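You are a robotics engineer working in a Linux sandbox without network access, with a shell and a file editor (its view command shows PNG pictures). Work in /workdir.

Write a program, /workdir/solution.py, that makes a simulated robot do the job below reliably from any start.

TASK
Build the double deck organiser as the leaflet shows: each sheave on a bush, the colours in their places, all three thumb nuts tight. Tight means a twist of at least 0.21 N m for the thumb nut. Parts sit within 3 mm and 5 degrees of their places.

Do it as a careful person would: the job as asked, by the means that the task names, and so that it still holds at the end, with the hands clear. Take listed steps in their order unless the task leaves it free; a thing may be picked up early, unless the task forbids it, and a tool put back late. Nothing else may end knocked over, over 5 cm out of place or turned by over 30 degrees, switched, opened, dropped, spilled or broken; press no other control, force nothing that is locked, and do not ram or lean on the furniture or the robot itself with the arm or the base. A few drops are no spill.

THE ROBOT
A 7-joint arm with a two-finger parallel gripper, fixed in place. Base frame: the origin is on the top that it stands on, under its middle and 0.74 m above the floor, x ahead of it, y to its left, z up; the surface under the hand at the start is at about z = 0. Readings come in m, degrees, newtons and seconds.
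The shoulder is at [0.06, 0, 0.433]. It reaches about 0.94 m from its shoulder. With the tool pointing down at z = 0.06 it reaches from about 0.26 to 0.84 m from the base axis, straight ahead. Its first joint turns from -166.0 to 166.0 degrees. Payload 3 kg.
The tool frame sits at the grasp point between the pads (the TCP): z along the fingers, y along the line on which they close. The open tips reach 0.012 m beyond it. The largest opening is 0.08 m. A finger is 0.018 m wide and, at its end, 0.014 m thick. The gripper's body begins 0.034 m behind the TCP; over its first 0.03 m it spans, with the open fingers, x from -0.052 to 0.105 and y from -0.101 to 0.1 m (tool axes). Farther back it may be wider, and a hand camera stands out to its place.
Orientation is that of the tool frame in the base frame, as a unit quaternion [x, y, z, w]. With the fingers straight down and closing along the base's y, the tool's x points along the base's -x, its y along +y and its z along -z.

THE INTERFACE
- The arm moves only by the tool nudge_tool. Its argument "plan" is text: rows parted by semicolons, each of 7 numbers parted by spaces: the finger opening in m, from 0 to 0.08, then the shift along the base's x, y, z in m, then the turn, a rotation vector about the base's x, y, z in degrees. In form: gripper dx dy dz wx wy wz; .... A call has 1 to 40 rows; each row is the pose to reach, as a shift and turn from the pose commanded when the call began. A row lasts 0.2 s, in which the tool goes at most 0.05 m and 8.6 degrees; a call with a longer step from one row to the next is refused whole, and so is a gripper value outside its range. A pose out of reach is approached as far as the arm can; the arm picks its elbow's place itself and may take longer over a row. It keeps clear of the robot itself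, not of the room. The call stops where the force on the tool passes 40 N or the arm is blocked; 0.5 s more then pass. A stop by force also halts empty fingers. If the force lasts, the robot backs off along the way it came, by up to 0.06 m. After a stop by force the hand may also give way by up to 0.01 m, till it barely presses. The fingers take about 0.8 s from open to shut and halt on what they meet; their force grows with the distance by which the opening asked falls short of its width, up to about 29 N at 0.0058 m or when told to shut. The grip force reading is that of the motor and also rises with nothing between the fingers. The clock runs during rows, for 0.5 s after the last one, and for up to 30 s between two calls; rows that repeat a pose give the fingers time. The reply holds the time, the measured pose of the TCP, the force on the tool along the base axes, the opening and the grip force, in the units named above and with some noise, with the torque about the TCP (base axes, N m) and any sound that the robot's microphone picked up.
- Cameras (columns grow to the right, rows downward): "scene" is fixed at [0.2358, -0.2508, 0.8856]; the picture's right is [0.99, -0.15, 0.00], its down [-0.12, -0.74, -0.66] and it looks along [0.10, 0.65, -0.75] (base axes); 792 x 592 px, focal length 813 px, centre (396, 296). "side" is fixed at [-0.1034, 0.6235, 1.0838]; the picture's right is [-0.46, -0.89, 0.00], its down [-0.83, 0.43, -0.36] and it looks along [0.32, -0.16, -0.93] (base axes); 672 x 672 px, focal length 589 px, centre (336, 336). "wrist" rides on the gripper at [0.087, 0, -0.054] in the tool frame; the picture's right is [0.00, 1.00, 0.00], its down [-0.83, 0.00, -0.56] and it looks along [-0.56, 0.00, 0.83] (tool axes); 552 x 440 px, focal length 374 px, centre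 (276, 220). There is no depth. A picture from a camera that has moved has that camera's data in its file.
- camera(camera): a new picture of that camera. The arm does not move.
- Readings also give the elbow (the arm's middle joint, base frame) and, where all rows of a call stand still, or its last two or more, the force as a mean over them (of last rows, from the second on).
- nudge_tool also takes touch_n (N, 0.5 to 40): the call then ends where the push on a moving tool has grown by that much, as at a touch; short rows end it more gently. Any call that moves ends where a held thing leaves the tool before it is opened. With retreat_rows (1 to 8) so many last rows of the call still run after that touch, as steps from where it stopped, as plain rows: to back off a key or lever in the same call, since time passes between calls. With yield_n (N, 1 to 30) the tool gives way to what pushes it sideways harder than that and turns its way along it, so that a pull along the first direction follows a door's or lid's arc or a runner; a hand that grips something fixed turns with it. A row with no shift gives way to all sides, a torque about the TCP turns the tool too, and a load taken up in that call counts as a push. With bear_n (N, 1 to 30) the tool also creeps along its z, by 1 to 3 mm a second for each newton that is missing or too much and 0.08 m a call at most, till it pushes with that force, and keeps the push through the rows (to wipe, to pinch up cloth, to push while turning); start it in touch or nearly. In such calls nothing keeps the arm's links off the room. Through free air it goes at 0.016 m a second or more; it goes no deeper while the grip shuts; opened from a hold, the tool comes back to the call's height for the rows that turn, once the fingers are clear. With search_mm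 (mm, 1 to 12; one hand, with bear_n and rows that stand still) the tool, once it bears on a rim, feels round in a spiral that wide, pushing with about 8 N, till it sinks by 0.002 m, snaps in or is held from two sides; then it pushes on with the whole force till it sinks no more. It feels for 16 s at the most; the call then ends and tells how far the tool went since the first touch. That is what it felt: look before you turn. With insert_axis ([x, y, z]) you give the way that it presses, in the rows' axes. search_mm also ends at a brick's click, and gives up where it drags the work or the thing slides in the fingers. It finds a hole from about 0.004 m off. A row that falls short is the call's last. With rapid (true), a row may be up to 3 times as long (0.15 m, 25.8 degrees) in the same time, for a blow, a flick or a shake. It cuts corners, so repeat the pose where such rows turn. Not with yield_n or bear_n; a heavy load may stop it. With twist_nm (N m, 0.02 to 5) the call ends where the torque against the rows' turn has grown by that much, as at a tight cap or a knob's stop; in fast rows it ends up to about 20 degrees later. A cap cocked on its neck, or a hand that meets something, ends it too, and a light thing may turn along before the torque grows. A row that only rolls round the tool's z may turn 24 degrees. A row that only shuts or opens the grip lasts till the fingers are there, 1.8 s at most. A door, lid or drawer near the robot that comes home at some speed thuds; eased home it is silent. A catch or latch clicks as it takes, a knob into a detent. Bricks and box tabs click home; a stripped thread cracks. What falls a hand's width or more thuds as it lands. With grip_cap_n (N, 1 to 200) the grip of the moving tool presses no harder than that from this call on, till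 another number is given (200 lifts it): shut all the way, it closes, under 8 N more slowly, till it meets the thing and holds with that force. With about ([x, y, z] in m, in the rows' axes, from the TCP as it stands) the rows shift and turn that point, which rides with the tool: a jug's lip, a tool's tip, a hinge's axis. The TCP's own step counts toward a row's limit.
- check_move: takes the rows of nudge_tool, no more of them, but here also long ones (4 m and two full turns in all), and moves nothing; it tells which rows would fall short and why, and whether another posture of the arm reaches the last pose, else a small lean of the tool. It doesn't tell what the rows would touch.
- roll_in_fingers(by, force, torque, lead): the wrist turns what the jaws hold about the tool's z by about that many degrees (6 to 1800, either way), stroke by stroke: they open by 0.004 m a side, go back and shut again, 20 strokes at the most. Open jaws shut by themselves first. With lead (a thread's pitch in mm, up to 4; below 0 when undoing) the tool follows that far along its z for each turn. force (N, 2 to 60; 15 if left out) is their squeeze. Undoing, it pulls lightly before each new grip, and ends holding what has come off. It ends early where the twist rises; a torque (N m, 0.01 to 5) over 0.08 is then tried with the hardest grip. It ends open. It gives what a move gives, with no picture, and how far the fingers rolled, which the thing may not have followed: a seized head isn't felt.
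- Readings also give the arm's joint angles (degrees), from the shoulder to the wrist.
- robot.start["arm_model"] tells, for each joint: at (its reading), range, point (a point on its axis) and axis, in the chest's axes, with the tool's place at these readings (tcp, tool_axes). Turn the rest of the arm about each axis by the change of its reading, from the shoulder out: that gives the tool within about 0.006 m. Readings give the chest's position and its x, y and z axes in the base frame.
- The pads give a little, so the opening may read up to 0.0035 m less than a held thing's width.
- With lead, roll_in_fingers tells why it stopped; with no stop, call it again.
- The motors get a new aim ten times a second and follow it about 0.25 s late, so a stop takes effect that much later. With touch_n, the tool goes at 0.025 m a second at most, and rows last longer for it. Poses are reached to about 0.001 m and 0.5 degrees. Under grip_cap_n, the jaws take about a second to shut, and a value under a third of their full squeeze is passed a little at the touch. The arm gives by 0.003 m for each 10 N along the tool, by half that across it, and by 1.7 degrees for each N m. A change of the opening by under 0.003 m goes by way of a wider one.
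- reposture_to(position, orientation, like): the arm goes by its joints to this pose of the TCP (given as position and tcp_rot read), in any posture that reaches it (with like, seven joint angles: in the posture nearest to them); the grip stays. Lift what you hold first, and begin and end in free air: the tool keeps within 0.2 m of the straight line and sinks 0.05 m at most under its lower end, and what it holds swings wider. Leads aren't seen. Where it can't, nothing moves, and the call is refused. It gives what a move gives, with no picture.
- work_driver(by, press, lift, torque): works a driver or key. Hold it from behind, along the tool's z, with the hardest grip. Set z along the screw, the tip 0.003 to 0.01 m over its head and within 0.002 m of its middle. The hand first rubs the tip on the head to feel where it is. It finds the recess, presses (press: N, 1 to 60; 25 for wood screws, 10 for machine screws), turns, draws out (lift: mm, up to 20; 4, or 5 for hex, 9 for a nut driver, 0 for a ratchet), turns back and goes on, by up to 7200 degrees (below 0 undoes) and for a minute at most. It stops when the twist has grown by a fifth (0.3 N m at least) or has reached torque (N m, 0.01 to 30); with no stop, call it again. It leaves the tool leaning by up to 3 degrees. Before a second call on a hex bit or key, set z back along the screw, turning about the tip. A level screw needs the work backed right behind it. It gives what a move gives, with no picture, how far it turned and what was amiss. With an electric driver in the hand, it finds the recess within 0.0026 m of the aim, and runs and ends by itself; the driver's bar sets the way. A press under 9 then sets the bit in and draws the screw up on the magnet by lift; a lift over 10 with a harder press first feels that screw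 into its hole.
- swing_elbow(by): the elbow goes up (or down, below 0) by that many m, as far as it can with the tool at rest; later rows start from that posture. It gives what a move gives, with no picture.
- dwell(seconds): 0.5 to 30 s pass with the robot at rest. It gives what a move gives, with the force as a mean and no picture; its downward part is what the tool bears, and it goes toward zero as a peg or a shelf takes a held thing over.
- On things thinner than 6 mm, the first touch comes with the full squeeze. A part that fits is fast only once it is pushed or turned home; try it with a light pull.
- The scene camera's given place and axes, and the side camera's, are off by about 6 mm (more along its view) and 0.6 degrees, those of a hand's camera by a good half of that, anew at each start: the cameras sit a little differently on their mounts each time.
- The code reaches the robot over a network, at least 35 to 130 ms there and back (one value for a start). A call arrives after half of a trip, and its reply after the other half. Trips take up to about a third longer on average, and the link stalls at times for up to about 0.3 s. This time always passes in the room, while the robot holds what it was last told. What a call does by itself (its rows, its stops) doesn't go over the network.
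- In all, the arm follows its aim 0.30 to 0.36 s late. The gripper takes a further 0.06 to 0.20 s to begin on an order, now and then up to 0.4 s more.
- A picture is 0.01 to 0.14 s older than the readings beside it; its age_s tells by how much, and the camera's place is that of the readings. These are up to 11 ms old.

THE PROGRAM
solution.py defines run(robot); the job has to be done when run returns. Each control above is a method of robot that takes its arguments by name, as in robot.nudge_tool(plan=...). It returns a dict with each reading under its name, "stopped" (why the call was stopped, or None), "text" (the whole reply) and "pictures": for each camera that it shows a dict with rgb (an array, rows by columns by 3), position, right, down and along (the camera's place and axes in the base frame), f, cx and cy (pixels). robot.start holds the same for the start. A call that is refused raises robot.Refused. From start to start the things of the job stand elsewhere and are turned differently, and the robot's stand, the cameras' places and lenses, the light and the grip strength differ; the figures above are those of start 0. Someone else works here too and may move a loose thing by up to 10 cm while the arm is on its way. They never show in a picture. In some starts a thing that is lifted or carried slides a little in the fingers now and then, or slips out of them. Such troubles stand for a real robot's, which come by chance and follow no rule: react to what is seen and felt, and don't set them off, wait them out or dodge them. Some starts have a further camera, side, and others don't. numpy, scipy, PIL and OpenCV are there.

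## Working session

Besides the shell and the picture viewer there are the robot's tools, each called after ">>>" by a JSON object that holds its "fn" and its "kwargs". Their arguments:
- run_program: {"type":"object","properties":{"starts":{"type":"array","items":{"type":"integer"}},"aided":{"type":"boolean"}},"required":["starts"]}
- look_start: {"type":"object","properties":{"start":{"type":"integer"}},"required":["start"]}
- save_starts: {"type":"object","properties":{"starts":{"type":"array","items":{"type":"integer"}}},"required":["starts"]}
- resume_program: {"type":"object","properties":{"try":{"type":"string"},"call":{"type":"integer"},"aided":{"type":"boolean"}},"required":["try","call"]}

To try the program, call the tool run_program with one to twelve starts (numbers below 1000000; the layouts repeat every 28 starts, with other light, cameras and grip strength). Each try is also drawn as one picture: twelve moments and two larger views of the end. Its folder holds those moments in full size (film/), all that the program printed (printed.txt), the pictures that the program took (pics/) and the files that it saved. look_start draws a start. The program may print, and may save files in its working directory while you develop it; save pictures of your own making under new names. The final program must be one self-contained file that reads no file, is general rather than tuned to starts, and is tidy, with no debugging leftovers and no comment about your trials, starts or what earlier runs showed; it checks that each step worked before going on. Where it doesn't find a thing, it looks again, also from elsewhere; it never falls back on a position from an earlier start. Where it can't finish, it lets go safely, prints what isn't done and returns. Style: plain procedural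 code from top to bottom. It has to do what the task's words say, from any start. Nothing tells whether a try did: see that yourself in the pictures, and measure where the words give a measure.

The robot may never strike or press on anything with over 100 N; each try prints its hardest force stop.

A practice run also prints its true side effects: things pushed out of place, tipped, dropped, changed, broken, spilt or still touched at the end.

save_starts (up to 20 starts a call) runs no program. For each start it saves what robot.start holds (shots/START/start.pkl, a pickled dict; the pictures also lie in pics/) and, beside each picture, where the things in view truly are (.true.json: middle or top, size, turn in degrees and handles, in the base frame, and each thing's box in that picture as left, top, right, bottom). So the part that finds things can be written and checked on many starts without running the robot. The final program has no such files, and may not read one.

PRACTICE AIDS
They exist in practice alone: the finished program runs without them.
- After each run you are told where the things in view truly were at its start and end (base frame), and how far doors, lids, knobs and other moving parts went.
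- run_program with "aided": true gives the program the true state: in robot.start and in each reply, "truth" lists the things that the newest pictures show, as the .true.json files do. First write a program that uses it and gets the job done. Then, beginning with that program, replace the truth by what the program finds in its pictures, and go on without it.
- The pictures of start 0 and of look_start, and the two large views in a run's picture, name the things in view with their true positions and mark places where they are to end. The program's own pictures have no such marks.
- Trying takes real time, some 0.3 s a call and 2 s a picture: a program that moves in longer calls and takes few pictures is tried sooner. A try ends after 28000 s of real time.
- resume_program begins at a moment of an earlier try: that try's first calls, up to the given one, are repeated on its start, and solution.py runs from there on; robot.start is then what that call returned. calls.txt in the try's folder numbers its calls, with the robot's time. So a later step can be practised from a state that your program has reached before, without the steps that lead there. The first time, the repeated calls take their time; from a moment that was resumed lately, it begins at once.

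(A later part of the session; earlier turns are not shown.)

```bash
cd /workdir && cat src/d_cal.py src/e_parts.py
```

```text
# ---------------------------------------------------------------- camera mount and base

def match_features(views):
    """Features seen in two views each, as (view, view, pixels, pixels)."""
    sift = cv2.SIFT_create(900, contrastThreshold=0.02, enable_precise_upscale=True)
    found = []
    for view in views:
        points, looks = sift.detectAndCompute(cv2.cvtColor(view["rgb"], cv2.COLOR_RGB2GRAY),
                                              view["free"].astype(np.uint8))
        if len(points) > 10:
            found.append((view, np.array([point.pt for point in points]), looks))
    matches = []
    for n, (first, pixels1, looks1) in enumerate(found):
        for second, pixels2, looks2 in found[:n]:
            pairs = [(a.queryIdx, a.trainIdx) for a, b in cv2.BFMatcher().knnMatch(looks1, looks2, k=2)
                     if a.distance < 0.7 * b.distance]
            if len(pairs) > 5:
                i, j = np.array(pairs).T
                miss, points = cross_rays([(first, second, pixels1[i], pixels2[j])])
                good = (abs(miss) < 25) & (points[:, 2] > -0.05) & (points[:, 2] < 0.33)
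                matches.append((first, second, pixels1[i[good]], pixels2[j[good]]))
    return matches


def cross_rays(matches):
    """For each match: by how many pixels its two rays miss each other, and where they meet."""
    misses, points = [], []
    for first, second, pixels1, pixels2 in matches:
        a, b, baseline = rays(first, pixels1), rays(second, pixels2), second["eye"] - first["eye"]
        normal = np.cross(a, b)
        sine = np.linalg.norm(normal, axis=1) + 1e-9
        reach_a, reach_b = ((np.cross(baseline, ray) * normal).sum(axis=1) / sine ** 2 for ray in (b, a))
        misses.append(normal @ baseline / sine / np.hypot(reach_a, reach_b) * first["f"])
        points.append(first["eye"] + a * reach_a[:, None])
    return np.concatenate(misses), np.concatenate(points)


def on_base(base, points):
    return np.asarray(points) @ turn_z(base[2]).T + [base[0], base[1], 0.0]


def bed_outline(view, base):
    """Points of the bed's outline as this view sees it, and the same a little farther out."""
    eye = (view["eye"] - [base[0], base[1], 0.0]) @ turn_z(base[2])
    points, outward = [], []
    for axis, count in ((0, 10), (1, 24)):
        for sign in (-1, 1):
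            side = np.zeros((count, 3))
            side[:, axis] = sign * BED[axis]
            side[:, 1 - axis] = np.linspace(-1, 1, count) * (BED[1 - axis] - 0.004)
            side[:, 2] = BED_EDGE[0] if sign * eye[axis] > BED[axis] else BED_EDGE[1]
            points.append(side)
            outward.append(side + sign * 0.001 * np.eye(3)[axis])
    return on_base(base, np.concatenate(points)), on_base(base, np.concatenate(outward))


def edge_normals(view, points, outward):
    """Pixels of points on level edges, and the unit normals of those edges in the picture."""
    pixels = project(view, points)
    along = project(view, points + np.cross(UP, outward - points)) - pixels
    normals = along[:, ::-1] * [1, -1] / np.linalg.norm(along, axis=1)[:, None]
    return pixels, normals * np.sign(((project(view, outward) - pixels) * normals).sum(axis=1))[:, None]


def steepest(rises, steps):
    """Where each row of rises peaks, to a fraction of a step, and how high."""
    at = rises[:, 1:-1].argmax(axis=1) + 1
    before, peak, after = (rises[np.arange(len(at)), at + n] for n in (-1, 0, 1))
    fraction = np.clip(0.5 * (before - after) / np.minimum(before - 2 * peak + after, -1e-6), -1, 1)
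    return steps[at] + fraction * (steps[1] - steps[0]), peak


def find_bed_edges(view, base, reach):
    """Where the dark bed gives way to wood, near to where its outline is expected."""
    pixels, normals = edge_normals(view, *bed_outline(view, base))
    steps = np.arange(-reach - 1.5, reach + 1.6, 0.5)
    lines = pixels[:, None] + steps[:, None] * normals[:, None]
    red = sample(view["rgb"][..., 0], lines)
    rises = (red[:, 4:] - red[:, :-4]) / (red[:, 4:] + red[:, :-4] + 200.0)
    offsets, strength = steepest(rises, steps[2:-2])
    good = (strength > 0.05) & (sample(view["free"], lines).min(axis=1) > 0.99)
    return good, pixels + offsets[:, None] * normals, normals


def calibrate(views, matches, base):
    """Fit the error of the camera's mount and the base's pose to all views together."""
    scale = np.array([0.005] * 3 + [0.01] * 3)

    def feature_misses(mount):
        for view in views:
            place_camera(view, mount)
        return np.r_[cross_rays(matches)[0], 0.3 * mount / scale]

    def all_misses(values):
        misses = [0.5 * feature_misses(values[:6])]
        for view, (good, pixels, normals) in zip(views, edges):
            expected = project(view, bed_outline(view, values[6:9])[0])
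            misses.append((((pixels - expected) * normals).sum(axis=1) - values[9])[good])
        return np.concatenate(misses)

    mount = np.zeros(6)
    for tolerance in (3.0, 1.0, 0.3):
        mount = least_squares(feature_misses, mount, loss="cauchy", f_scale=tolerance, x_scale=scale, ftol=1e-4).x
    feature_misses(mount)
    spots = np.array([spot_base(view, base, 0.16, base[2] + np.arange(-3, 3.1), 0.001) for view in views[-5:]])
    values = np.r_[mount, np.median(spots[spots[:, 0] > 0.6 * spots[:, 0].max(), 1:], axis=0), 0.0]
    for reach in (6.0, 3.0, 2.0):
        edges = [find_bed_edges(view, values[6:9], reach) for view in views]
        values = least_squares(all_misses, values, loss="cauchy", f_scale=reach / 8, ftol=1e-5,
                               x_scale=np.r_[scale, 0.005, 0.005, 1.0, 1.0]).x
    misses = all_misses(values)[len(feature_misses(values[:6])):]
    return values[:6], values[6:9], np.count_nonzero(abs(misses) < 0.7)


def face_label(views, base):
    """The base's pose with its x toward the end that bears the orange label."""
    vote = 0.0
    for view in views:
        ends = [from_above(view, level_grid(on_base(base, [x, 0, 0]), (0.005, 0.016), 0.001, WOOD[2], base[2]))
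                for x in (LABEL_X, -LABEL_X)]
        if all(seen.all() for _, seen in ends):
            first, second = (np.median(rgb[..., 0] - rgb[..., 2]) for rgb, _ in ends)
            vote += np.clip((first - second) / (abs(first) + abs(second) + 1.0), -0.1, 0.1)
    return base + [0.0, 0.0, 0.0 if vote > 0 else 180.0]


# ---------------------------------------------------------------- finding the parts

def new_part(name, at, axes, score):
    """A loose part. It is sure only while it is known to stand level and untouched."""
    return {"kind": name.split()[-1], "name": name, "at": at, "axes": axes, "score": float(score), "tries": 0, "sure": False}


def edge_field(views, grid):
    """Edges on a level grid, as doubled directions averaged over the views, and its colours."""
    cell = np.linalg.norm(grid[0, 1] - grid[0, 0])
    field, colour, count = np.zeros(grid.shape[:2], np.complex64), 0.0, 0.0
    for view in views:
        rgb, seen = from_above(view, grid)
        cells_per_pixel = (view["eye"][2] - grid[0, 0, 2]) / view["f"] / cell
        level = cv2.GaussianBlur(np.log(rgb + 25.0), (0, 0), 0.6 * max(cells_per_pixel, 1.0))
        dx, dy = (cv2.Sobel(level, -1, n, 1 - n, scale=max(cells_per_pixel, 1.0) / 8) for n in (1, 0))
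        xx, yy, xy = (np.einsum("ijk,ijk->ij", a, b) for a, b in ((dx, dx), (dy, dy), (dx, dy)))
        seen = cv2.erode(seen.astype(np.uint8), np.ones((5, 5)))
        field += seen * (xx - yy + 2j * xy) / (xx + yy + 0.004)
        colour, count = colour + rgb * seen[..., None], count + seen.astype(np.float32)
    count = np.maximum(count, 1.0)
    return field / count, colour / count[..., None]


def circle(radius, count=72):
    """Points and normals of a circle, as complex numbers."""
    normals = np.exp(2j * np.pi * np.arange(count) / count)
    return radius * normals, normals


def rectangle(half_length, half_width):
    along, across = np.linspace(-half_length, half_length, 48), np.linspace(-half_width, half_width, 24)
    points = np.r_[along + 1j * half_width, along - 1j * half_width, 1j * across + half_length, 1j * across - half_length]
    return points, np.r_[np.full(48, 1j), np.full(48, -1j), np.ones(24), -np.ones(24)]


def outline_score(field, cell, outline, yaw=0.0):
    """For each cell, how much of the outline, centred there, lies on edges that run its way."""
    turn = np.exp(1j * np.radians(yaw))
    points, normals = outline[0] * turn / cell, outline[1] * turn
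    reach = int(abs(points).max()) + 2
    kernel = np.zeros((2 * reach + 1,) * 2, np.complex64)
    for right, down in ((0, 0), (0, 1), (1, 0), (1, 1)):
        x, y = np.floor(points.real) + right, np.floor(points.imag) + down
        share = (1 - abs(points.real - x)) * (1 - abs(points.imag - y)) / len(points)
        np.add.at(kernel, (y.astype(int) + reach, x.astype(int) + reach), share * normals ** 2)
    return sum(cv2.filter2D(np.ascontiguousarray(part(field)), -1, np.ascontiguousarray(part(kernel)),
                            borderType=cv2.BORDER_CONSTANT) for part in (np.real, np.imag))


def peaks(score, spacing, least):
    """Rows and columns of the local maxima, best first."""
    rows, columns = np.nonzero((score == ndimage.maximum_filter(score, 2 * spacing + 1)) & (score > least))
    order = np.argsort(-score[rows, columns])
    return list(zip(rows[order], columns[order]))


def colour_at(colour, row, column, offsets):
    """Median colour at offsets, in cells, from a cell."""
    return np.median(sample(colour, np.dstack([column + offsets.real, row + offsets.imag]))[0], axis=0)


def sheave_colour(tone):
    """The name of a colour, given as a multiple of the table's."""
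    hue = cv2.cvtColor((tone / tone.max()).astype(np.float32)[None, None], cv2.COLOR_RGB2HSV)[0, 0, 0]
    name = min(HUES, key=lambda colour: abs(wrap(hue - HUES[colour])))
    if tone.max() > (1.15 if name == "green" else 1.5) * tone.min():
        return name
    return "white" if tone.mean() > 1.0 else "black"


def summit(score, grid, row, column):
    """Place of a peak, finer than the grid."""
    shift = np.zeros(2)
    if 0 < row < len(score) - 1 and 0 < column < len(score.T) - 1:
        lines = np.array([score[row, column - 1:column + 2], score[row - 1:row + 2, column]])
        shift = steepest(lines, np.arange(-1.0, 2.0))[0]
    return grid[row, column, :2] + shift * np.linalg.norm(grid[0, 1] - grid[0, 0])


def table_round(colour, row, column, offsets, reference):
    """The table's colour round a thing, and the share of its surroundings that is table."""
    ring = sample(colour, np.dstack([column + offsets.real, row + offsets.imag]))[0]
    alike = (np.linalg.norm(tint(ring) - reference, axis=1) < 0.16) & (ring.min(axis=1) > 15)
    return (np.percentile(ring[alike], 70, axis=0) if alike.any() else np.ones(3)), alike.mean()


def find_rings(views, centre, half, cell, reference):
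    """Bushes, sheaves and nuts that lie flat on the table."""
    grid = level_grid(centre, half, cell, 0.0138)
    field, colour = edge_field(views, grid)
    found = []
    for kind, (radius, bore, height) in RINGS.items():
        rim, hole = (outline_score(field, cell, circle(r)).clip(0) for r in (radius - 0.0004, bore + 0.0002))
        score = np.sqrt(rim * hole)
        for row, column in peaks(score, int(radius / cell), 0.45):
            table, share = table_round(colour, row, column, circle((radius + 0.014) / cell)[0], reference)
            tone = (colour_at(colour, row, column, circle((radius + bore) / 2 / cell)[0]) + 1.0) / table
            brass = tone[1] > 1.28 * tone[2]
            if share > 0.3 and (kind == "sheave" or brass == (kind == "bush")):
                found.append(new_part(sheave_colour(tone) + " sheave" if kind == "sheave" else kind,
                                      np.r_[summit(score, grid, row, column), height / 2], np.eye(3), score[row, column]))
    return found


def plate_outline():
    holes = [(circle(PLATE_HOLE, 24)[0] + x, circle(PLATE_HOLE, 24)[1]) for x in STUDS]
    return tuple(np.concatenate(both) for both in zip(rectangle(*PLATE[:2]), *holes))


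def find_plates(views, centre, half, cell, reference, yaws=range(0, 180, 2)):
    """Plates that lie level, on the rack or on the table."""
    found = []
    for rest in (RACK_TOP, 0.0):
        grid = level_grid(centre, half, cell, rest + PLATE[2] - 0.0003)
        field, colour = edge_field(views, grid)
        scores = np.array([outline_score(field, cell, plate_outline(), yaw) for yaw in yaws])
        for row, column in peaks(scores.max(axis=0), int(0.02 / cell), 0.45):
            best = scores[:, row, column].argmax()
            turn = np.exp(1j * np.radians(yaws[best])) / cell
            table, share = table_round(colour, row, column, rectangle(0.11, 0.04)[0] * turn, reference)
            tone = np.mean(colour_at(colour, row, column, rectangle(0.085, 0.012)[0] * turn) / table)
            if share > 0.15:
                found.append(new_part("middle plate" if tone > 0.85 else "cover plate",
                                      np.r_[summit(scores[best], grid, row, column), rest + PLATE[2] / 2],
                                      turn_z(yaws[best]), scores[best, row, column]))
    return found


def overlap(first, second):
    if first["kind"] == "plate":
        first, second = second, first
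    offset = first["at"] - second["at"]
    if second["kind"] == "plate":
        return (abs(offset @ second["axes"])[:2] < (PLATE[0], PLATE[1] + 0.004)).all()
    return np.hypot(*offset[:2]) < 0.4 * (WIDTH[first["kind"]] + WIDTH[second["kind"]])


def sift_finds(job, found):
    """Keep the finds that lie on the open table; where two overlap, the clearer one."""
    kept = []
    for part in sorted(found, key=lambda p: -p["score"] - (p["kind"] == "plate")):
        from_base = abs((part["at"] - on_base(job["base"], [0, 0, 0])) @ turn_z(job["base"][2]))[:2]
        if (job["room"]["open"][cells(job["room"], part["at"])] and (from_base > WOOD[:2]).any()
                and (from_base < WORK_AREA).all() and not any(overlap(part, other) for other in kept)):
            kept.append(part)
    return kept
```

```bash
cd /workdir && cat src/f_room.py src/g_survey.py
```

```text
# ---------------------------------------------------------------- what stands in the way

def tint(rgb):
    """Colour without brightness."""
    level = np.log(np.asarray(rgb, np.float32) + 8.0)
    return np.stack([level[..., 1] - level[..., 0], level[..., 1] - level[..., 2]], axis=-1)


def table_tint(views, base):
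    """The tint of the table, taken from round the base."""
    grid = level_grid(base, (0.2, 0.08), 0.004, 0.0, base[2])
    beside = (abs((grid - on_base(base, [0, 0, 0])) @ turn_z(base[2])) > np.add(WOOD, 0.015)).any(axis=2)
    pictures = [from_above(view, grid) for view in views]
    return np.median(np.concatenate([tint(rgb[seen & beside]) for rgb, seen in pictures]), axis=0)


def long_patches(mask, pixels):
    _, patches, boxes, _ = cv2.connectedComponentsWithStats(mask)
    return mask * (np.hypot(boxes[:, cv2.CC_STAT_WIDTH], boxes[:, cv2.CC_STAT_HEIGHT]) > pixels)[patches]


def bare_table(view, reference):
    """Pixels that show bare table: smooth and of its tint, in light or shade."""
    rgb = cv2.GaussianBlur(view["rgb"].astype(np.float32), (0, 0), 1.2)
    level = np.log(rgb + 25.0)
    rough = np.sqrt(sum((cv2.Sobel(level, -1, n, 1 - n, scale=1 / 8) ** 2).sum(axis=2) for n in (0, 1)))
    smooth = (rough < 0.035) & view["free"]
    off = tint(rgb) - reference
    alike = smooth & (np.linalg.norm(off, axis=2) < 0.08)
    if alike.mean() < 0.03:
        return alike
    off -= np.median(off[alike], axis=0)
    shade = np.log(rgb[..., 1] + 8.0) - np.log(np.median(rgb[..., 1][alike]) + 8.0)
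    warm = 0.05 + 0.22 * (-shade).clip(0, 0.7)
    alike = smooth & (off[..., 0] > -warm) & (off[..., 0] < 0.08) & (abs(off[..., 1]) < 0.09) & (shade > -1.2)
    alike = cv2.morphologyEx((alike & (shade < 0.7)).astype(np.uint8), cv2.MORPH_OPEN, np.ones((5, 5)))
    return long_patches(alike, 70) > 0


def with_tape(view, table):
    """The bare table and the strips of tape on it."""
    rgb = cv2.GaussianBlur(view["rgb"].astype(np.float32), (0, 0), 1.2)
    hue = cv2.cvtColor(rgb / 255.0, cv2.COLOR_RGB2HSV)[..., 0]
    tape = long_patches(((redness(rgb) > 0.1) & (hue > 16) & (hue < 40)).astype(np.uint8), 100)
    gaps = cv2.morphologyEx(table.astype(np.uint8), cv2.MORPH_CLOSE, np.ones((21, 21)))
    return table | (cv2.dilate(tape, np.ones((11, 11))) & gaps > 0)


def table_votes(views, points):
    """How many views see bare table through each point, and how many can tell at all."""
    table, seen = np.zeros((2, *points.shape[:2]), np.float32)
    for view in views:
        pixels = project(view, points)
        visible = sample(view["telling"], pixels) > 0.99
        table += visible * sample(view["table"], pixels)
        seen += visible
    return table, seen


def discount(views, points):
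    """Pixels that show a known thing, the hull of these points, tell nothing of the table."""
    for view in views:
        ahead = points[(points - view["eye"]) @ view["axes"][:, 2] > 0.03]
        if len(ahead) > 2:
            hull = cv2.convexHull(project(view, ahead).round().astype(np.int32))
            cv2.fillConvexPoly(view["telling"], hull, 0)
            cv2.polylines(view["telling"], [hull], True, 0, 9)


def block(low, high, spacing):
    """Points on the faces of a box."""
    axes = [np.linspace(a, b, 2 + int((b - a) / spacing)) for a, b in zip(low, high)]
    points = np.stack(np.meshgrid(*axes), axis=-1).reshape(-1, 3)
    return points[(np.isclose(points, low) | np.isclose(points, high)).any(axis=1)]


def drum(radius, low, high, spacing):
    """Points on the side of a cylinder about z."""
    ring = circle(radius, int(2 * np.pi * radius / spacing) + 1)[0]
    return np.array([[p.real, p.imag, z] for z in np.linspace(low, high, 2 + int((high - low) / spacing)) for p in ring])


def body(part):
    """Points on a part's surface."""
    top = HEIGHT[part["kind"]] / 2
    if part["kind"] == "plate":
        points = block((-PLATE[0], -PLATE[1], -top), (PLATE[0], PLATE[1], top), 0.007)
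    elif part["kind"] == "nut":
        points = np.r_[drum(WIDTH["nut"] / 2, COLLAR[1] - top, top, 0.005), drum(COLLAR[0], -top, COLLAR[1] - top, 0.005)]
    else:
        points = drum(WIDTH[part["kind"]] / 2, -top, top, 0.005)
    return part["at"] + points @ part["axes"].T


def rack_under(plate):
    """Points round the stretch of the rack on which a plate lies."""
    return block((-0.072, -0.036, 0), (0.072, 0.036, RACK_TOP), 0.03) @ plate["axes"].T + plate["at"] * [1, 1, 0]


def find_boards(views, matches):
    """The leaning leaflets: printed planes, with axes along the foot, up the slope and off the face."""
    misses, points = cross_rays(matches)
    points = points[(abs(misses) < 0.7) & (points[:, 2] > 0.02)]
    chance = np.random.default_rng(0)
    boards = []
    while len(points) > 25 and len(boards) < 3:
        trios = points[chance.integers(len(points), size=(3000, 3))]
        normals = np.cross(trios[:, 1] - trios[:, 0], trios[:, 2] - trios[:, 0])
        normals /= np.linalg.norm(normals, axis=1)[:, None] + 1e-12
        offsets = points[None] - trios[:, :1]
        on = (abs(np.einsum("ijk,ik->ij", offsets, normals)) < 0.003) & (np.linalg.norm(offsets, axis=2) < 0.25)
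        on = on[(on.sum(axis=1) * (abs(abs(normals[:, 2]) - 0.5) < 0.25)).argmax()]
        if on.sum() < 25:
            break
        middle = np.median(points[on], axis=0)
        centroid = points[on].mean(axis=0)
        normal = np.linalg.svd(points[on] - centroid, full_matrices=False)[2][2]
        normal *= np.sign(normal[2])
        along = np.cross(UP, normal) / np.hypot(*normal[:2])
        slope = np.cross(normal, along)
        foot = centroid + along * ((middle - centroid) @ along) - slope * centroid[2] / slope[2]
        steps = np.arange(-0.6, 0.6001, 0.002)
        strip = foot + steps[:, None] * along + np.arange(0.02, 0.11, 0.005)[:, None, None] * slope
        table, seen = table_votes(views, strip)
        beside = steps[table.sum(axis=0) > 0.3 * seen.sum(axis=0) - 0.1]
        ends = beside[beside < 0].max(initial=-0.6) + 0.003, beside[beside > 0].min(initial=0.6) - 0.003
        board = {"foot": foot, "axes": np.column_stack([along, slope, normal]), "ends": ends}
        if 0.25 < normal[2] < 0.75 and ends[1] - ends[0] > 0.1:
            boards.append(board)
        local = (points - foot) @ board["axes"]
        points = points[~on & ~((abs(local[:, 2]) < 0.03) & (local[:, 0] > ends[0]) & (local[:, 0] < ends[1]))]
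    return boards


def find_walls(views, grid, bare):
    """Long straight edges of the table with wood beyond them, as (point, outward normal)."""
    wood = sum(seen * np.where(redness(rgb) > 0.15, 1.0, -1.0) for rgb, seen in (from_above(v, grid) for v in views)) > 0
    wide = cv2.morphologyEx(wood.astype(np.uint8), cv2.MORPH_OPEN, np.ones((25, 25)))
    rim = (wide > cv2.erode(wide, np.ones((3, 3)))) & (cv2.dilate(bare.astype(np.uint8), np.ones((9, 9))) > 0)
    points, table = grid[rim][:, :2], grid[bare][::20, :2]
    chance = np.random.default_rng(0)
    walls = []
    for _ in range(4):
        if len(points) < 80:
            break
        pairs = points[chance.integers(len(points), size=(300, 2))]
        pairs = pairs[np.linalg.norm(pairs[:, 0] - pairs[:, 1], axis=1) > 0.01]
        normals = (pairs[:, 1] - pairs[:, 0])[:, ::-1] * [1, -1]
        normals /= np.linalg.norm(normals, axis=1)[:, None]
        on = abs(np.einsum("ijk,ik->ij", points[None] - pairs[:, :1], normals)) < 0.003
        on = on[on.sum(axis=1).argmax()]
        point = points[on].mean(axis=0)
        normal = np.linalg.svd(points[on] - point, full_matrices=False)[2][-1]
        normal *= np.sign(normal @ point)
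        if on.sum() >= 80 and np.mean((table - point) @ normal > 0.01) < 0.01:
            walls.append((point, normal))
        points = points[~on]
    return walls


def board_heights(board, grid):
    """Height of a leaflet over each cell; -1 beside it."""
    offsets = grid - board["foot"]
    along, normal = offsets @ board["axes"][:, 0], board["axes"][:, 2]
    height = -(offsets @ normal) / normal[2]
    inside = (along > board["ends"][0]) & (along < board["ends"][1]) & (height > 0)
    return np.where(inside, np.minimum(height, BOARD_TOP), -1.0)


def map_room(views, matches, base, reference):
    """The table as a grid, with the leaflets, the robot's stand and the walls."""
    for view in views:
        view["table"], view["telling"] = with_tape(view, bare_table(view, reference)), view["free"].astype(np.uint8)
    grid = level_grid(base, 0.66, CELL, 0.0)
    fixed, beyond = np.full((2, *grid.shape[:2]), -1.0, np.float32)
    for board in find_boards(views, matches):
        fixed = np.maximum(fixed, board_heights(board, grid), dtype=np.float32)
        beyond = np.maximum(beyond, (grid - board["foot"]) @ np.cross(UP, board["axes"][:, 0]) - BOARD_DEPTH)
        face = block((board["ends"][0], 0, -0.001), (board["ends"][1], BOARD_TOP / board["axes"][2, 1], 0), 0.04)
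        discount(views, face @ board["axes"].T + board["foot"])
    low, high = STAND
    fixed[((grid > low) & (grid < high))[..., :2].all(axis=2)] = high[2]
    fixed[np.linalg.norm((grid - SHOULDER)[..., :2], axis=2) < COLUMN] = SHOULDER[2]
    discount(views, block(np.subtract(low, (0.03, 0.03, 0.06)), np.add(high, (0.03, 0.03, 0.0)), 0.05))
    table, seen = table_votes(views, grid)
    for point, normal in find_walls(views, grid, table > 0.3 * seen):
        beyond = np.maximum(beyond, (grid[..., :2] - point) @ normal)
    return {"grid": grid, "fixed": fixed, "beyond": beyond, "open": (fixed < 0) & (beyond < 0),
            "bare": table > 0.3 * seen}


def map_other_things(room, views, base, parts):
    """Add whatever else stands on the table, as high as no view sees the table through it."""
    discount(views, on_base(base, block((-WOOD[0], -WOOD[1], 0), WOOD, 0.05)))
    discount(views, on_base(base, block((STUDS[2], -0.004, 0), (STUDS[0], 0.004, STUD_TOP), 0.05)))
    for part in parts:
        discount(views, body(part))
        if part["kind"] == "plate":
            discount(views, rack_under(part))
    table, seen = table_votes(views, room["grid"])
    covered = (table <= 0.3 * seen) & (seen > 1) & (cv2.erode(room["open"].astype(np.uint8), np.ones((11, 11))) > 0)
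    levels, tops = np.arange(0.004, 0.125, 0.004), []
    for feet in np.array_split(room["grid"][covered], 1 + np.count_nonzero(covered) // 20000):
        table, seen = table_votes(views, feet[:, None] + levels[:, None] * UP)
        tops.append(0.004 * np.cumprod((table <= 0.2 * seen) & (seen > 1), axis=1).sum(axis=1))
    things = np.full(covered.shape, -1.0, np.float32)
    things[covered] = np.concatenate(tops)
    things[long_patches((things > 0.032).astype(np.uint8), 22) == 0] = -1.0
    room["fixed"] = np.maximum(room["fixed"], cv2.dilate(things, disc(2)))
    room["foreign"] = cv2.dilate(long_patches(covered.astype(np.uint8), 22), disc(2)) > 0
    room["fixed"][room["beyond"] > WALL_GAP] = 9.0
    room["rack"] = room["round rack"] = heights_of(room, [rack_under(part) for part in parts if part["at"][2] > RACK_TOP])


def disc(radius):
    return (np.hypot(*np.mgrid[-radius:radius + 1, -radius:radius + 1]) <= radius + 0.3).astype(np.uint8)


def cells(room, points):
    """Rows and columns of the room's grid under these points."""
    index = np.rint((points[..., :2] - room["grid"][0, 0, :2]) / CELL).astype(np.int32).clip(0, len(room["grid"]) - 1)
    return index[..., 1], index[..., 0]


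def heights_of(room, solids):
    """How high these solids, each the hull of its points, stand over each cell; -1 beside them."""
    heights = np.full(room["fixed"].shape, -1.0, np.float32)
    for points in sorted(solids, key=lambda p: p[:, 2].max()):
        cv2.fillConvexPoly(heights, cv2.convexHull(np.column_stack(cells(room, points)[::-1])), points[:, 2].max())
    return heights


def carve_rack(room, views, part):
    """The rack is a frame: leave out of it where these views show the table and where a part reaches down."""
    rack = room["round rack"] > 0
    if rack.any():
        table, _ = table_votes(views, room["grid"][rack][None] + np.array([0.003, 0.008])[:, None, None] * UP)
        rack[rack] = table.sum(axis=0) < 1.5
        low = body(part)[body(part)[:, 2] < RACK_TOP - 0.003]
        rack &= heights_of(room, [low] if len(low) else []) < 0
        room["rack"] = np.where(cv2.morphologyEx(rack.astype(np.uint8), cv2.MORPH_OPEN, disc(1)), room["round rack"], -1.0)


# ---------------------------------------------------------------- looking round

def viewpoint(target, height, yaw, tilt):
    """The pose at which the camera, at this height, has the target in mid-picture."""
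    axes = tool_axes([0, 0, 0, yaw, 0, tilt])
    along = axes @ CAMERA_AXES[:, 2]
    eye = np.r_[target[:2], 0.0] + along * height / along[2]
    place = eye - axes @ CAMERA_IN_TOOL
    return np.r_[place, yaw_within_range(yaw, place), 0.0, tilt]


def locate_base(job):
    """Rough place and line of the base, seen from close to the robot: (x, y, yaw)."""
    here = job["pose"]
    hints = [(0.0, *here[:2], 0.0)]
    for name, picture in job["robot"].start["pictures"].items():
        if name != "wrist":
            view = {"rgb": picture["rgb"], "f": picture["f"], "centre": np.array([picture["cx"], picture["cy"]]),
                    "eye": np.array(picture["position"]), "free": np.ones(picture["rgb"].shape[:2], bool),
                    "axes": np.column_stack([picture["right"], picture["down"], picture["along"]])}
            hints.append(spot_base(view, (0, 0), 0.8, range(0, 180, 9), 0.005))
    first = bearing(max(hints)[1:3])
    move(job, np.r_[here[:2], max(here[2], HIGH), here[3:]])
    move(job, np.r_[turn_z(bearing(here)) @ [NEAR, 0, HIGH], here[3:]])
    for swing in (0, 35, -35, 70, -70, 105, -105, 140, -140):
        angle = wrap(first + swing)
        pose = np.r_[turn_z(angle) @ [NEAR, 0, HIGH], angle, 0.0, 5.0]
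        if objection(job, [pose]) or not move(job, pose):
            continue
        view = take_view(job)
        score, x, y, yaw = spot_base(view, turn_z(angle) @ [0.55, 0, 0], 0.42, range(0, 180, 6), 0.004)
        if score > 0.5:
            return np.array(spot_base(view, (x, y), 0.16, yaw + np.arange(-5, 6), 0.001)[1:])
    return None


def survey(job, base, looks):
    """Take pictures round the base. A look is (along, across, height, yaw, tilt), with
    along, across and yaw counted away from the robot."""
    along = turn_z(base[2])[:, 0]
    across = np.cross(UP, along)
    along, across = (axis * np.copysign(1.0, axis[:2] @ base[:2]) for axis in (along, across))
    hand = np.cross(across, along)[2]
    views = []
    for a, b, height, yaw, tilt in looks:
        pose = viewpoint(np.r_[base[:2], 0.0] + a * along + b * across, height, bearing(across) + hand * yaw, tilt)
        if not objection(job, [pose]) and move(job, pose):
            views.append(take_view(job))
    return views
```

```bash
cd /workdir && cat src/g_tumble.py
```

```text
# ---------------------------------------------------------------- parts in any pose

def edge_model(kind, upper, whole):
    """Points and tangents of the edges that a part shows to an eye over its x, z quarter.
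    The eye is on its upper or under side; unless whole, only the edges of that face count."""
    top = HEIGHT[kind] / 2 - CHAMFERS[kind]
    flanks = np.zeros((0, 3))
    if kind == "plate":
        lines = [(*plate_outline(), top)]
    else:
        radius, bore, _ = RINGS[kind]
        near, far, face = top, -top, radius
        if kind == "nut":
            near, far, face = (top, COLLAR[1] - top, radius) if upper else (top - COLLAR[1], -top, COLLAR[0])
        lines = [(*circle(bore + 0.0002, 24 if whole else 72), top), (*circle(face - 0.0004, 18 if whole else 72), top)]
        if whole:
            rim, normals = circle(radius - 0.0004, 24)
            lines += [(rim, normals, near), (rim[normals.real > 0.1], normals[normals.real > 0.1], far)]
            sides = radius * np.exp(1j * np.radians((-90, 90, -30, 0, 30) if kind == "nut" else (-90, 90)))
            flanks = np.array([[side.real, side.imag, z] for side in sides for z in np.linspace(near, far, 6)[1:-1]])
    points = [np.column_stack([places.real, places.imag, np.full(len(places), z)]) for places, _, z in lines]
    tangents = [np.column_stack([-normals.imag, normals.real, np.zeros(len(normals))]) for _, normals, _ in lines]
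    return np.float32([np.concatenate([*points, flanks]), np.concatenate([*tangents, np.tile(UP, (len(flanks), 1))])])


def frames(z, toward):
    """Axes with these z's, and their x's as near to a direction as that allows."""
    y = np.cross(z, toward)
    y, z = (axis / (np.linalg.norm(axis, axis=-1, keepdims=True) + 1e-12) for axis in (y, z))
    return np.stack([np.cross(y, z), y, z], axis=-1)


def edge_match(view, kind, places, axes, whole):
    """For each pose of a part: how much of its edges lies on those of the picture, and how much is in it."""
    eye = view["eye"] - places
    upper = (eye * axes[..., 2]).sum(axis=1) > 0
    facing = frames(np.where(upper[:, None], axes[..., 2], -axes[..., 2]), axes[..., 0] if kind == "plate" else eye)
    to_camera = np.float32(facing.transpose(0, 2, 1) @ view["axes"])
    models = np.array([edge_model(kind, side, whole) for side in (False, True)])[upper.astype(int)]
    points, tangents = models[:, 0] @ to_camera - np.float32(eye @ view["axes"])[:, None], models[:, 1] @ to_camera
    flat = points[..., :2] / points[..., 2:].clip(1e-4)
    u, v = np.moveaxis(tangents[..., :2] - flat * tangents[..., 2:], -1, 0)
    length = np.hypot(u, v) + 1e-6
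    pixels = np.float32(view["centre"]) + np.float32(view["f"]) * flat
    seen, field = sample(view["free"], pixels), sample(view["edges"], pixels)
    if kind == "plate":  # seen edge on, it would fit any straight line
        seen = seen * (3 * (facing[..., 2] * eye).sum(axis=1) / np.linalg.norm(eye, axis=1) - 0.6).clip(0, 1)[:, None]
    along = (field[..., 0] * (v * v - u * u) - field[..., 1] * 2 * u * v) / length
    return (seen * along).sum(axis=1), (seen * length).sum(axis=1)


def pose_scores(views, kind, places, axes, whole=True):
    """For each pose of a part, how well these views bear it out: 1 at best."""
    scores = []
    for batch in np.array_split(np.arange(len(places)), 1 + len(places) // 4000):
        matched, seen = np.sum([edge_match(view, kind, places[batch], axes[batch], whole) for view in views], axis=0)
        scores.append(matched / seen.clip((110 if whole and kind == "plate" else 50) * min(len(views), 2)))
    return np.concatenate(scores)


def pin_down(views, part, reach):
    """The part where these views show it, at its height and within reach of where it was expected."""
    turns = np.arange(-4, 5) * 0.6 if part["kind"] == "plate" else np.zeros(1)
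    for half, step, turns in ((reach, reach / 10, turns), (reach / 8, reach / 32, turns / 6)):
        spots = level_grid(part["at"], half, step, part["at"][2]).reshape(-1, 3)
        places = np.tile(spots, (len(turns), 1))
        axes = np.repeat([turn_z(turn) @ part["axes"] for turn in turns], len(spots), axis=0)
        scores = pose_scores(views, part["kind"], places, axes, abs(part["axes"][2, 2]) < 0.9)
        part = dict(part, at=places[scores.argmax()], axes=axes[scores.argmax()], score=scores.max())
    return part


def without_long_edges(view, kind, target):
    """The view without the straight edges that are longer than a ring is wide."""
    reach = WIDTH[kind] * view["f"] / np.linalg.norm(view["eye"] - target)
    soft = cv2.GaussianBlur(view["edges"], (0, 0), 1.2)
    strength = np.linalg.norm(soft, axis=2)
    angle = np.arctan2(soft[..., 1], soft[..., 0]) / 2
    pixels = np.dstack(np.mgrid[:len(soft), :len(soft[0])][::-1])
    along = np.dstack([-np.sin(angle), np.cos(angle)])
    goes_on = [[(sample(soft, pixels + way * share * along) * soft).sum(axis=2) / (strength * (strength + 0.1) + 1e-6)
                for share in (0.5, 1.0)] for way in (reach, -reach)]
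    return dict(view, edges=view["edges"] * (1 - np.min(goes_on, axis=1).max(axis=0).clip(0, 1))[..., None])


def roundness(views, kind, spots):
    """How much edges of all directions gather round each spot, in the views that show it."""
    total, count = 0.0, 0.0
    for view in views:
        blur = 0.4 * WIDTH[kind] * view["f"] / np.linalg.norm(view["eye"] - spots.mean(axis=0))
        edges = view["edges"] * view["free"][..., None]
        mixed = (cv2.GaussianBlur(np.linalg.norm(edges, axis=2), (0, 0), blur)
                 - np.linalg.norm(cv2.GaussianBlur(edges, (0, 0), blur), axis=2))
        pixels = project(view, np.resize(spots, (len(spots) // 1000 + 1, 1000, 3)))
        seen = sample(view["free"], pixels) > 0.99
        total, count = total + seen * np.log(sample(mixed, pixels).clip(0.001)), count + seen
    return np.where(count > 1, total / count.clip(1), -9.0).ravel()[:len(spots)]


def rested(kind, places, axes):
    """The nearest poses in which a part rests on the bare table, on a face or on its rim."""
    on_rim = (abs(axes[:, 2, 2]) < 0.7) & (kind != "plate")
    heights = np.where(on_rim, WIDTH[kind], HEIGHT[kind]) / 2
    z = axes[..., 2] * np.where(on_rim[:, None], 1 - UP, UP)
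    return np.column_stack([places[:, :2], heights]), frames(z, axes[..., 0])


def best_poses(views, kind, places, axes, keep, resting):
    """Improve the best of these poses by ever smaller random steps: (places, axes, scores)."""
    chance = np.random.default_rng(0)
    soft = [dict(view, edges=cv2.GaussianBlur(view["edges"], (0, 0), 1.5)) for view in views]
    if resting:
        places, axes = rested(kind, places, axes)
    order = np.argsort(-pose_scores(soft, kind, places, axes))
    _, unlike = np.unique(np.column_stack([places / 0.01, 1.5 * axes[..., 2]])[order].round(), axis=0, return_index=True)
    places, axes = (values[order[np.sort(unlike)[:keep]]] for values in (places, axes))
    scale = (3, 1, 1, 1 / PLATE[1], 1 / PLATE[0], 1 / PLATE[0]) if kind == "plate" else (1, 1, 1, *[2 / WIDTH[kind]] * 3)
    for spread in 0.003 * 0.78 ** np.arange(14):
        steps = chance.normal(size=(len(places), 100, 6)) * (chance.random((len(places), 100, 6)) < 0.5) * scale * spread
        steps[:, 0] = 0.0
        places = (places[:, None] + steps[..., :3] @ axes.transpose(0, 2, 1)).reshape(-1, 3)
        axes = np.repeat(axes, 100, axis=0) @ Rotation.from_rotvec(steps[..., 3:].reshape(-1, 3)).as_matrix()
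        if resting:
            places, axes = rested(kind, places, axes)
        scores = pose_scores(soft if spread > 0.0012 else views, kind, places, axes)
        best = scores.reshape(-1, 100).argmax(axis=1) + np.arange(0, len(scores), 100)
        places, axes, scores = places[best], axes[best], scores[best]
    return places, axes, scores


def levelled(kind, axes):
    """The axes with a slight lean taken out, and z upward where both faces are alike."""
    z = axes[:, 2] * (1.0 if kind == "nut" else np.copysign(1.0, axes[2, 2]))
    slight = abs(z[2]) > np.cos(np.radians(1.5 if kind == "plate" else 7.0))
    return frames(z * UP if slight else z, axes[:, 0])


def scattered_poses(kind, spots, count, yaw, yaw_spread):
    """Random poses near these spots: (places, axes). A plate lies roughly along yaw."""
    chance = np.random.default_rng(1)
    places = spots[chance.integers(len(spots), size=count)] + chance.uniform(-0.002, 0.002, (count, 3))
    if kind == "plate":
        angles = chance.normal(size=(count, 3)) * (yaw_spread, 10, 40) + (yaw, 0, 0)
        angles[:, 1:] *= chance.random((count, 2)) ** (2, 1)
    else:
        angles = chance.uniform(0, 360, (count, 3)) * (1, 1, 0)
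    return places, Rotation.from_euler("ZYX", angles, degrees=True).as_matrix()


def poses_on_holes(views, base, centre):
    """Poses that put two holes of a plate on holes in the pictures, or on studs: (places, axes)."""
    heights = np.arange(0.006, 0.095, 0.004)
    grids = np.array([level_grid(centre, 0.26, 0.001, height) for height in heights])
    score = np.array([outline_score(edge_field(views, grid)[0], 0.001, circle(PLATE_HOLE)) for grid in grids])
    summits = score == ndimage.maximum_filter(score, (3, 9, 9))
    holes = np.r_[grids[summits][np.argsort(-score[summits])[:300]],
                  on_base(base, np.array([[stud, 0.0, height] for stud in STUDS for height in heights[7:]]))]
    ways = holes[None] - holes[:, None]
    apart = np.linalg.norm(ways, axis=2)
    middles, along = [], []
    for pitches in (1, 2):
        first, second = np.nonzero((abs(apart - pitches * STUDS[0]) < 0.003) & (abs(ways[..., 2]) < apart / 2))
        middles.append(holes[first] + (pitches - 1) / 2 * ways[first, second])
        along.append(ways[first, second])
    middles, along = np.concatenate(middles), np.concatenate(along)
    level = frames(np.cross(along, np.cross(UP, along)), along)
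    axes = level[:, None] @ Rotation.from_rotvec(np.outer(np.arange(-56, 57, 8), [1, 0, 0]), degrees=True).as_matrix()
    return (middles[:, None] - PLATE[2] / 2 * axes[..., 2]).reshape(-1, 3), axes.reshape(-1, 3, 3)


def find_poses(views, name, places, axes):
    """Parts of this name that the views show near these poses, the likeliest first."""
    kind = name.split()[-1]
    found = [new_part(name, place, levelled(kind, turn), score * (1.15 if resting else 1.0))
             for resting in (True, False)
             for place, turn, score in zip(*best_poses(views, kind, places, axes, 10 + len(places) // 4000, resting))]
    return sorted(found, key=lambda part: -part["score"])


def tone_of(views, part):
    """A part's colour, as a multiple of the table's."""
    if part["kind"] == "plate":
        points = block((-0.085, -0.011, 0.0), (0.085, 0.011, 0.0), 0.022)
    else:
        points = drum(np.mean(RINGS[part["kind"]][:2]), 0.0, 0.0, 0.002)
    points = part["at"] + points @ part["axes"].T
    tones = []
    for view in views:
        pixels = project(view, points[None])
        seen = sample(view["free"], pixels) > 0.99
        if seen.any() and view["table"].any():
            tones.append((sample(view["rgb"], pixels)[seen] + 1.0) / np.median(view["rgb"][view["table"]], axis=0))
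    return np.median(np.concatenate(tones), axis=0) if tones else None


def has_its_colour(views, part):
    tone = tone_of(views, part)
    if tone is None:
        return True
    red, green, blue = tone
    return {"bush": green > 1.5 * blue and red > green,
            "nut": 0.85 * blue < green < 1.4 * blue and 0.85 * green < red < 2.0 * green,
            "middle plate": green > 0.4 and red < 1.9 * blue,
            "cover plate": green < 0.55 and red < 2.5 * blue,
            "white sheave": sheave_colour(tone / 0.7) == "white",
            "black sheave": sheave_colour(tone) == "black"}.get(part["name"], sheave_colour(tone) in part["name"])
```

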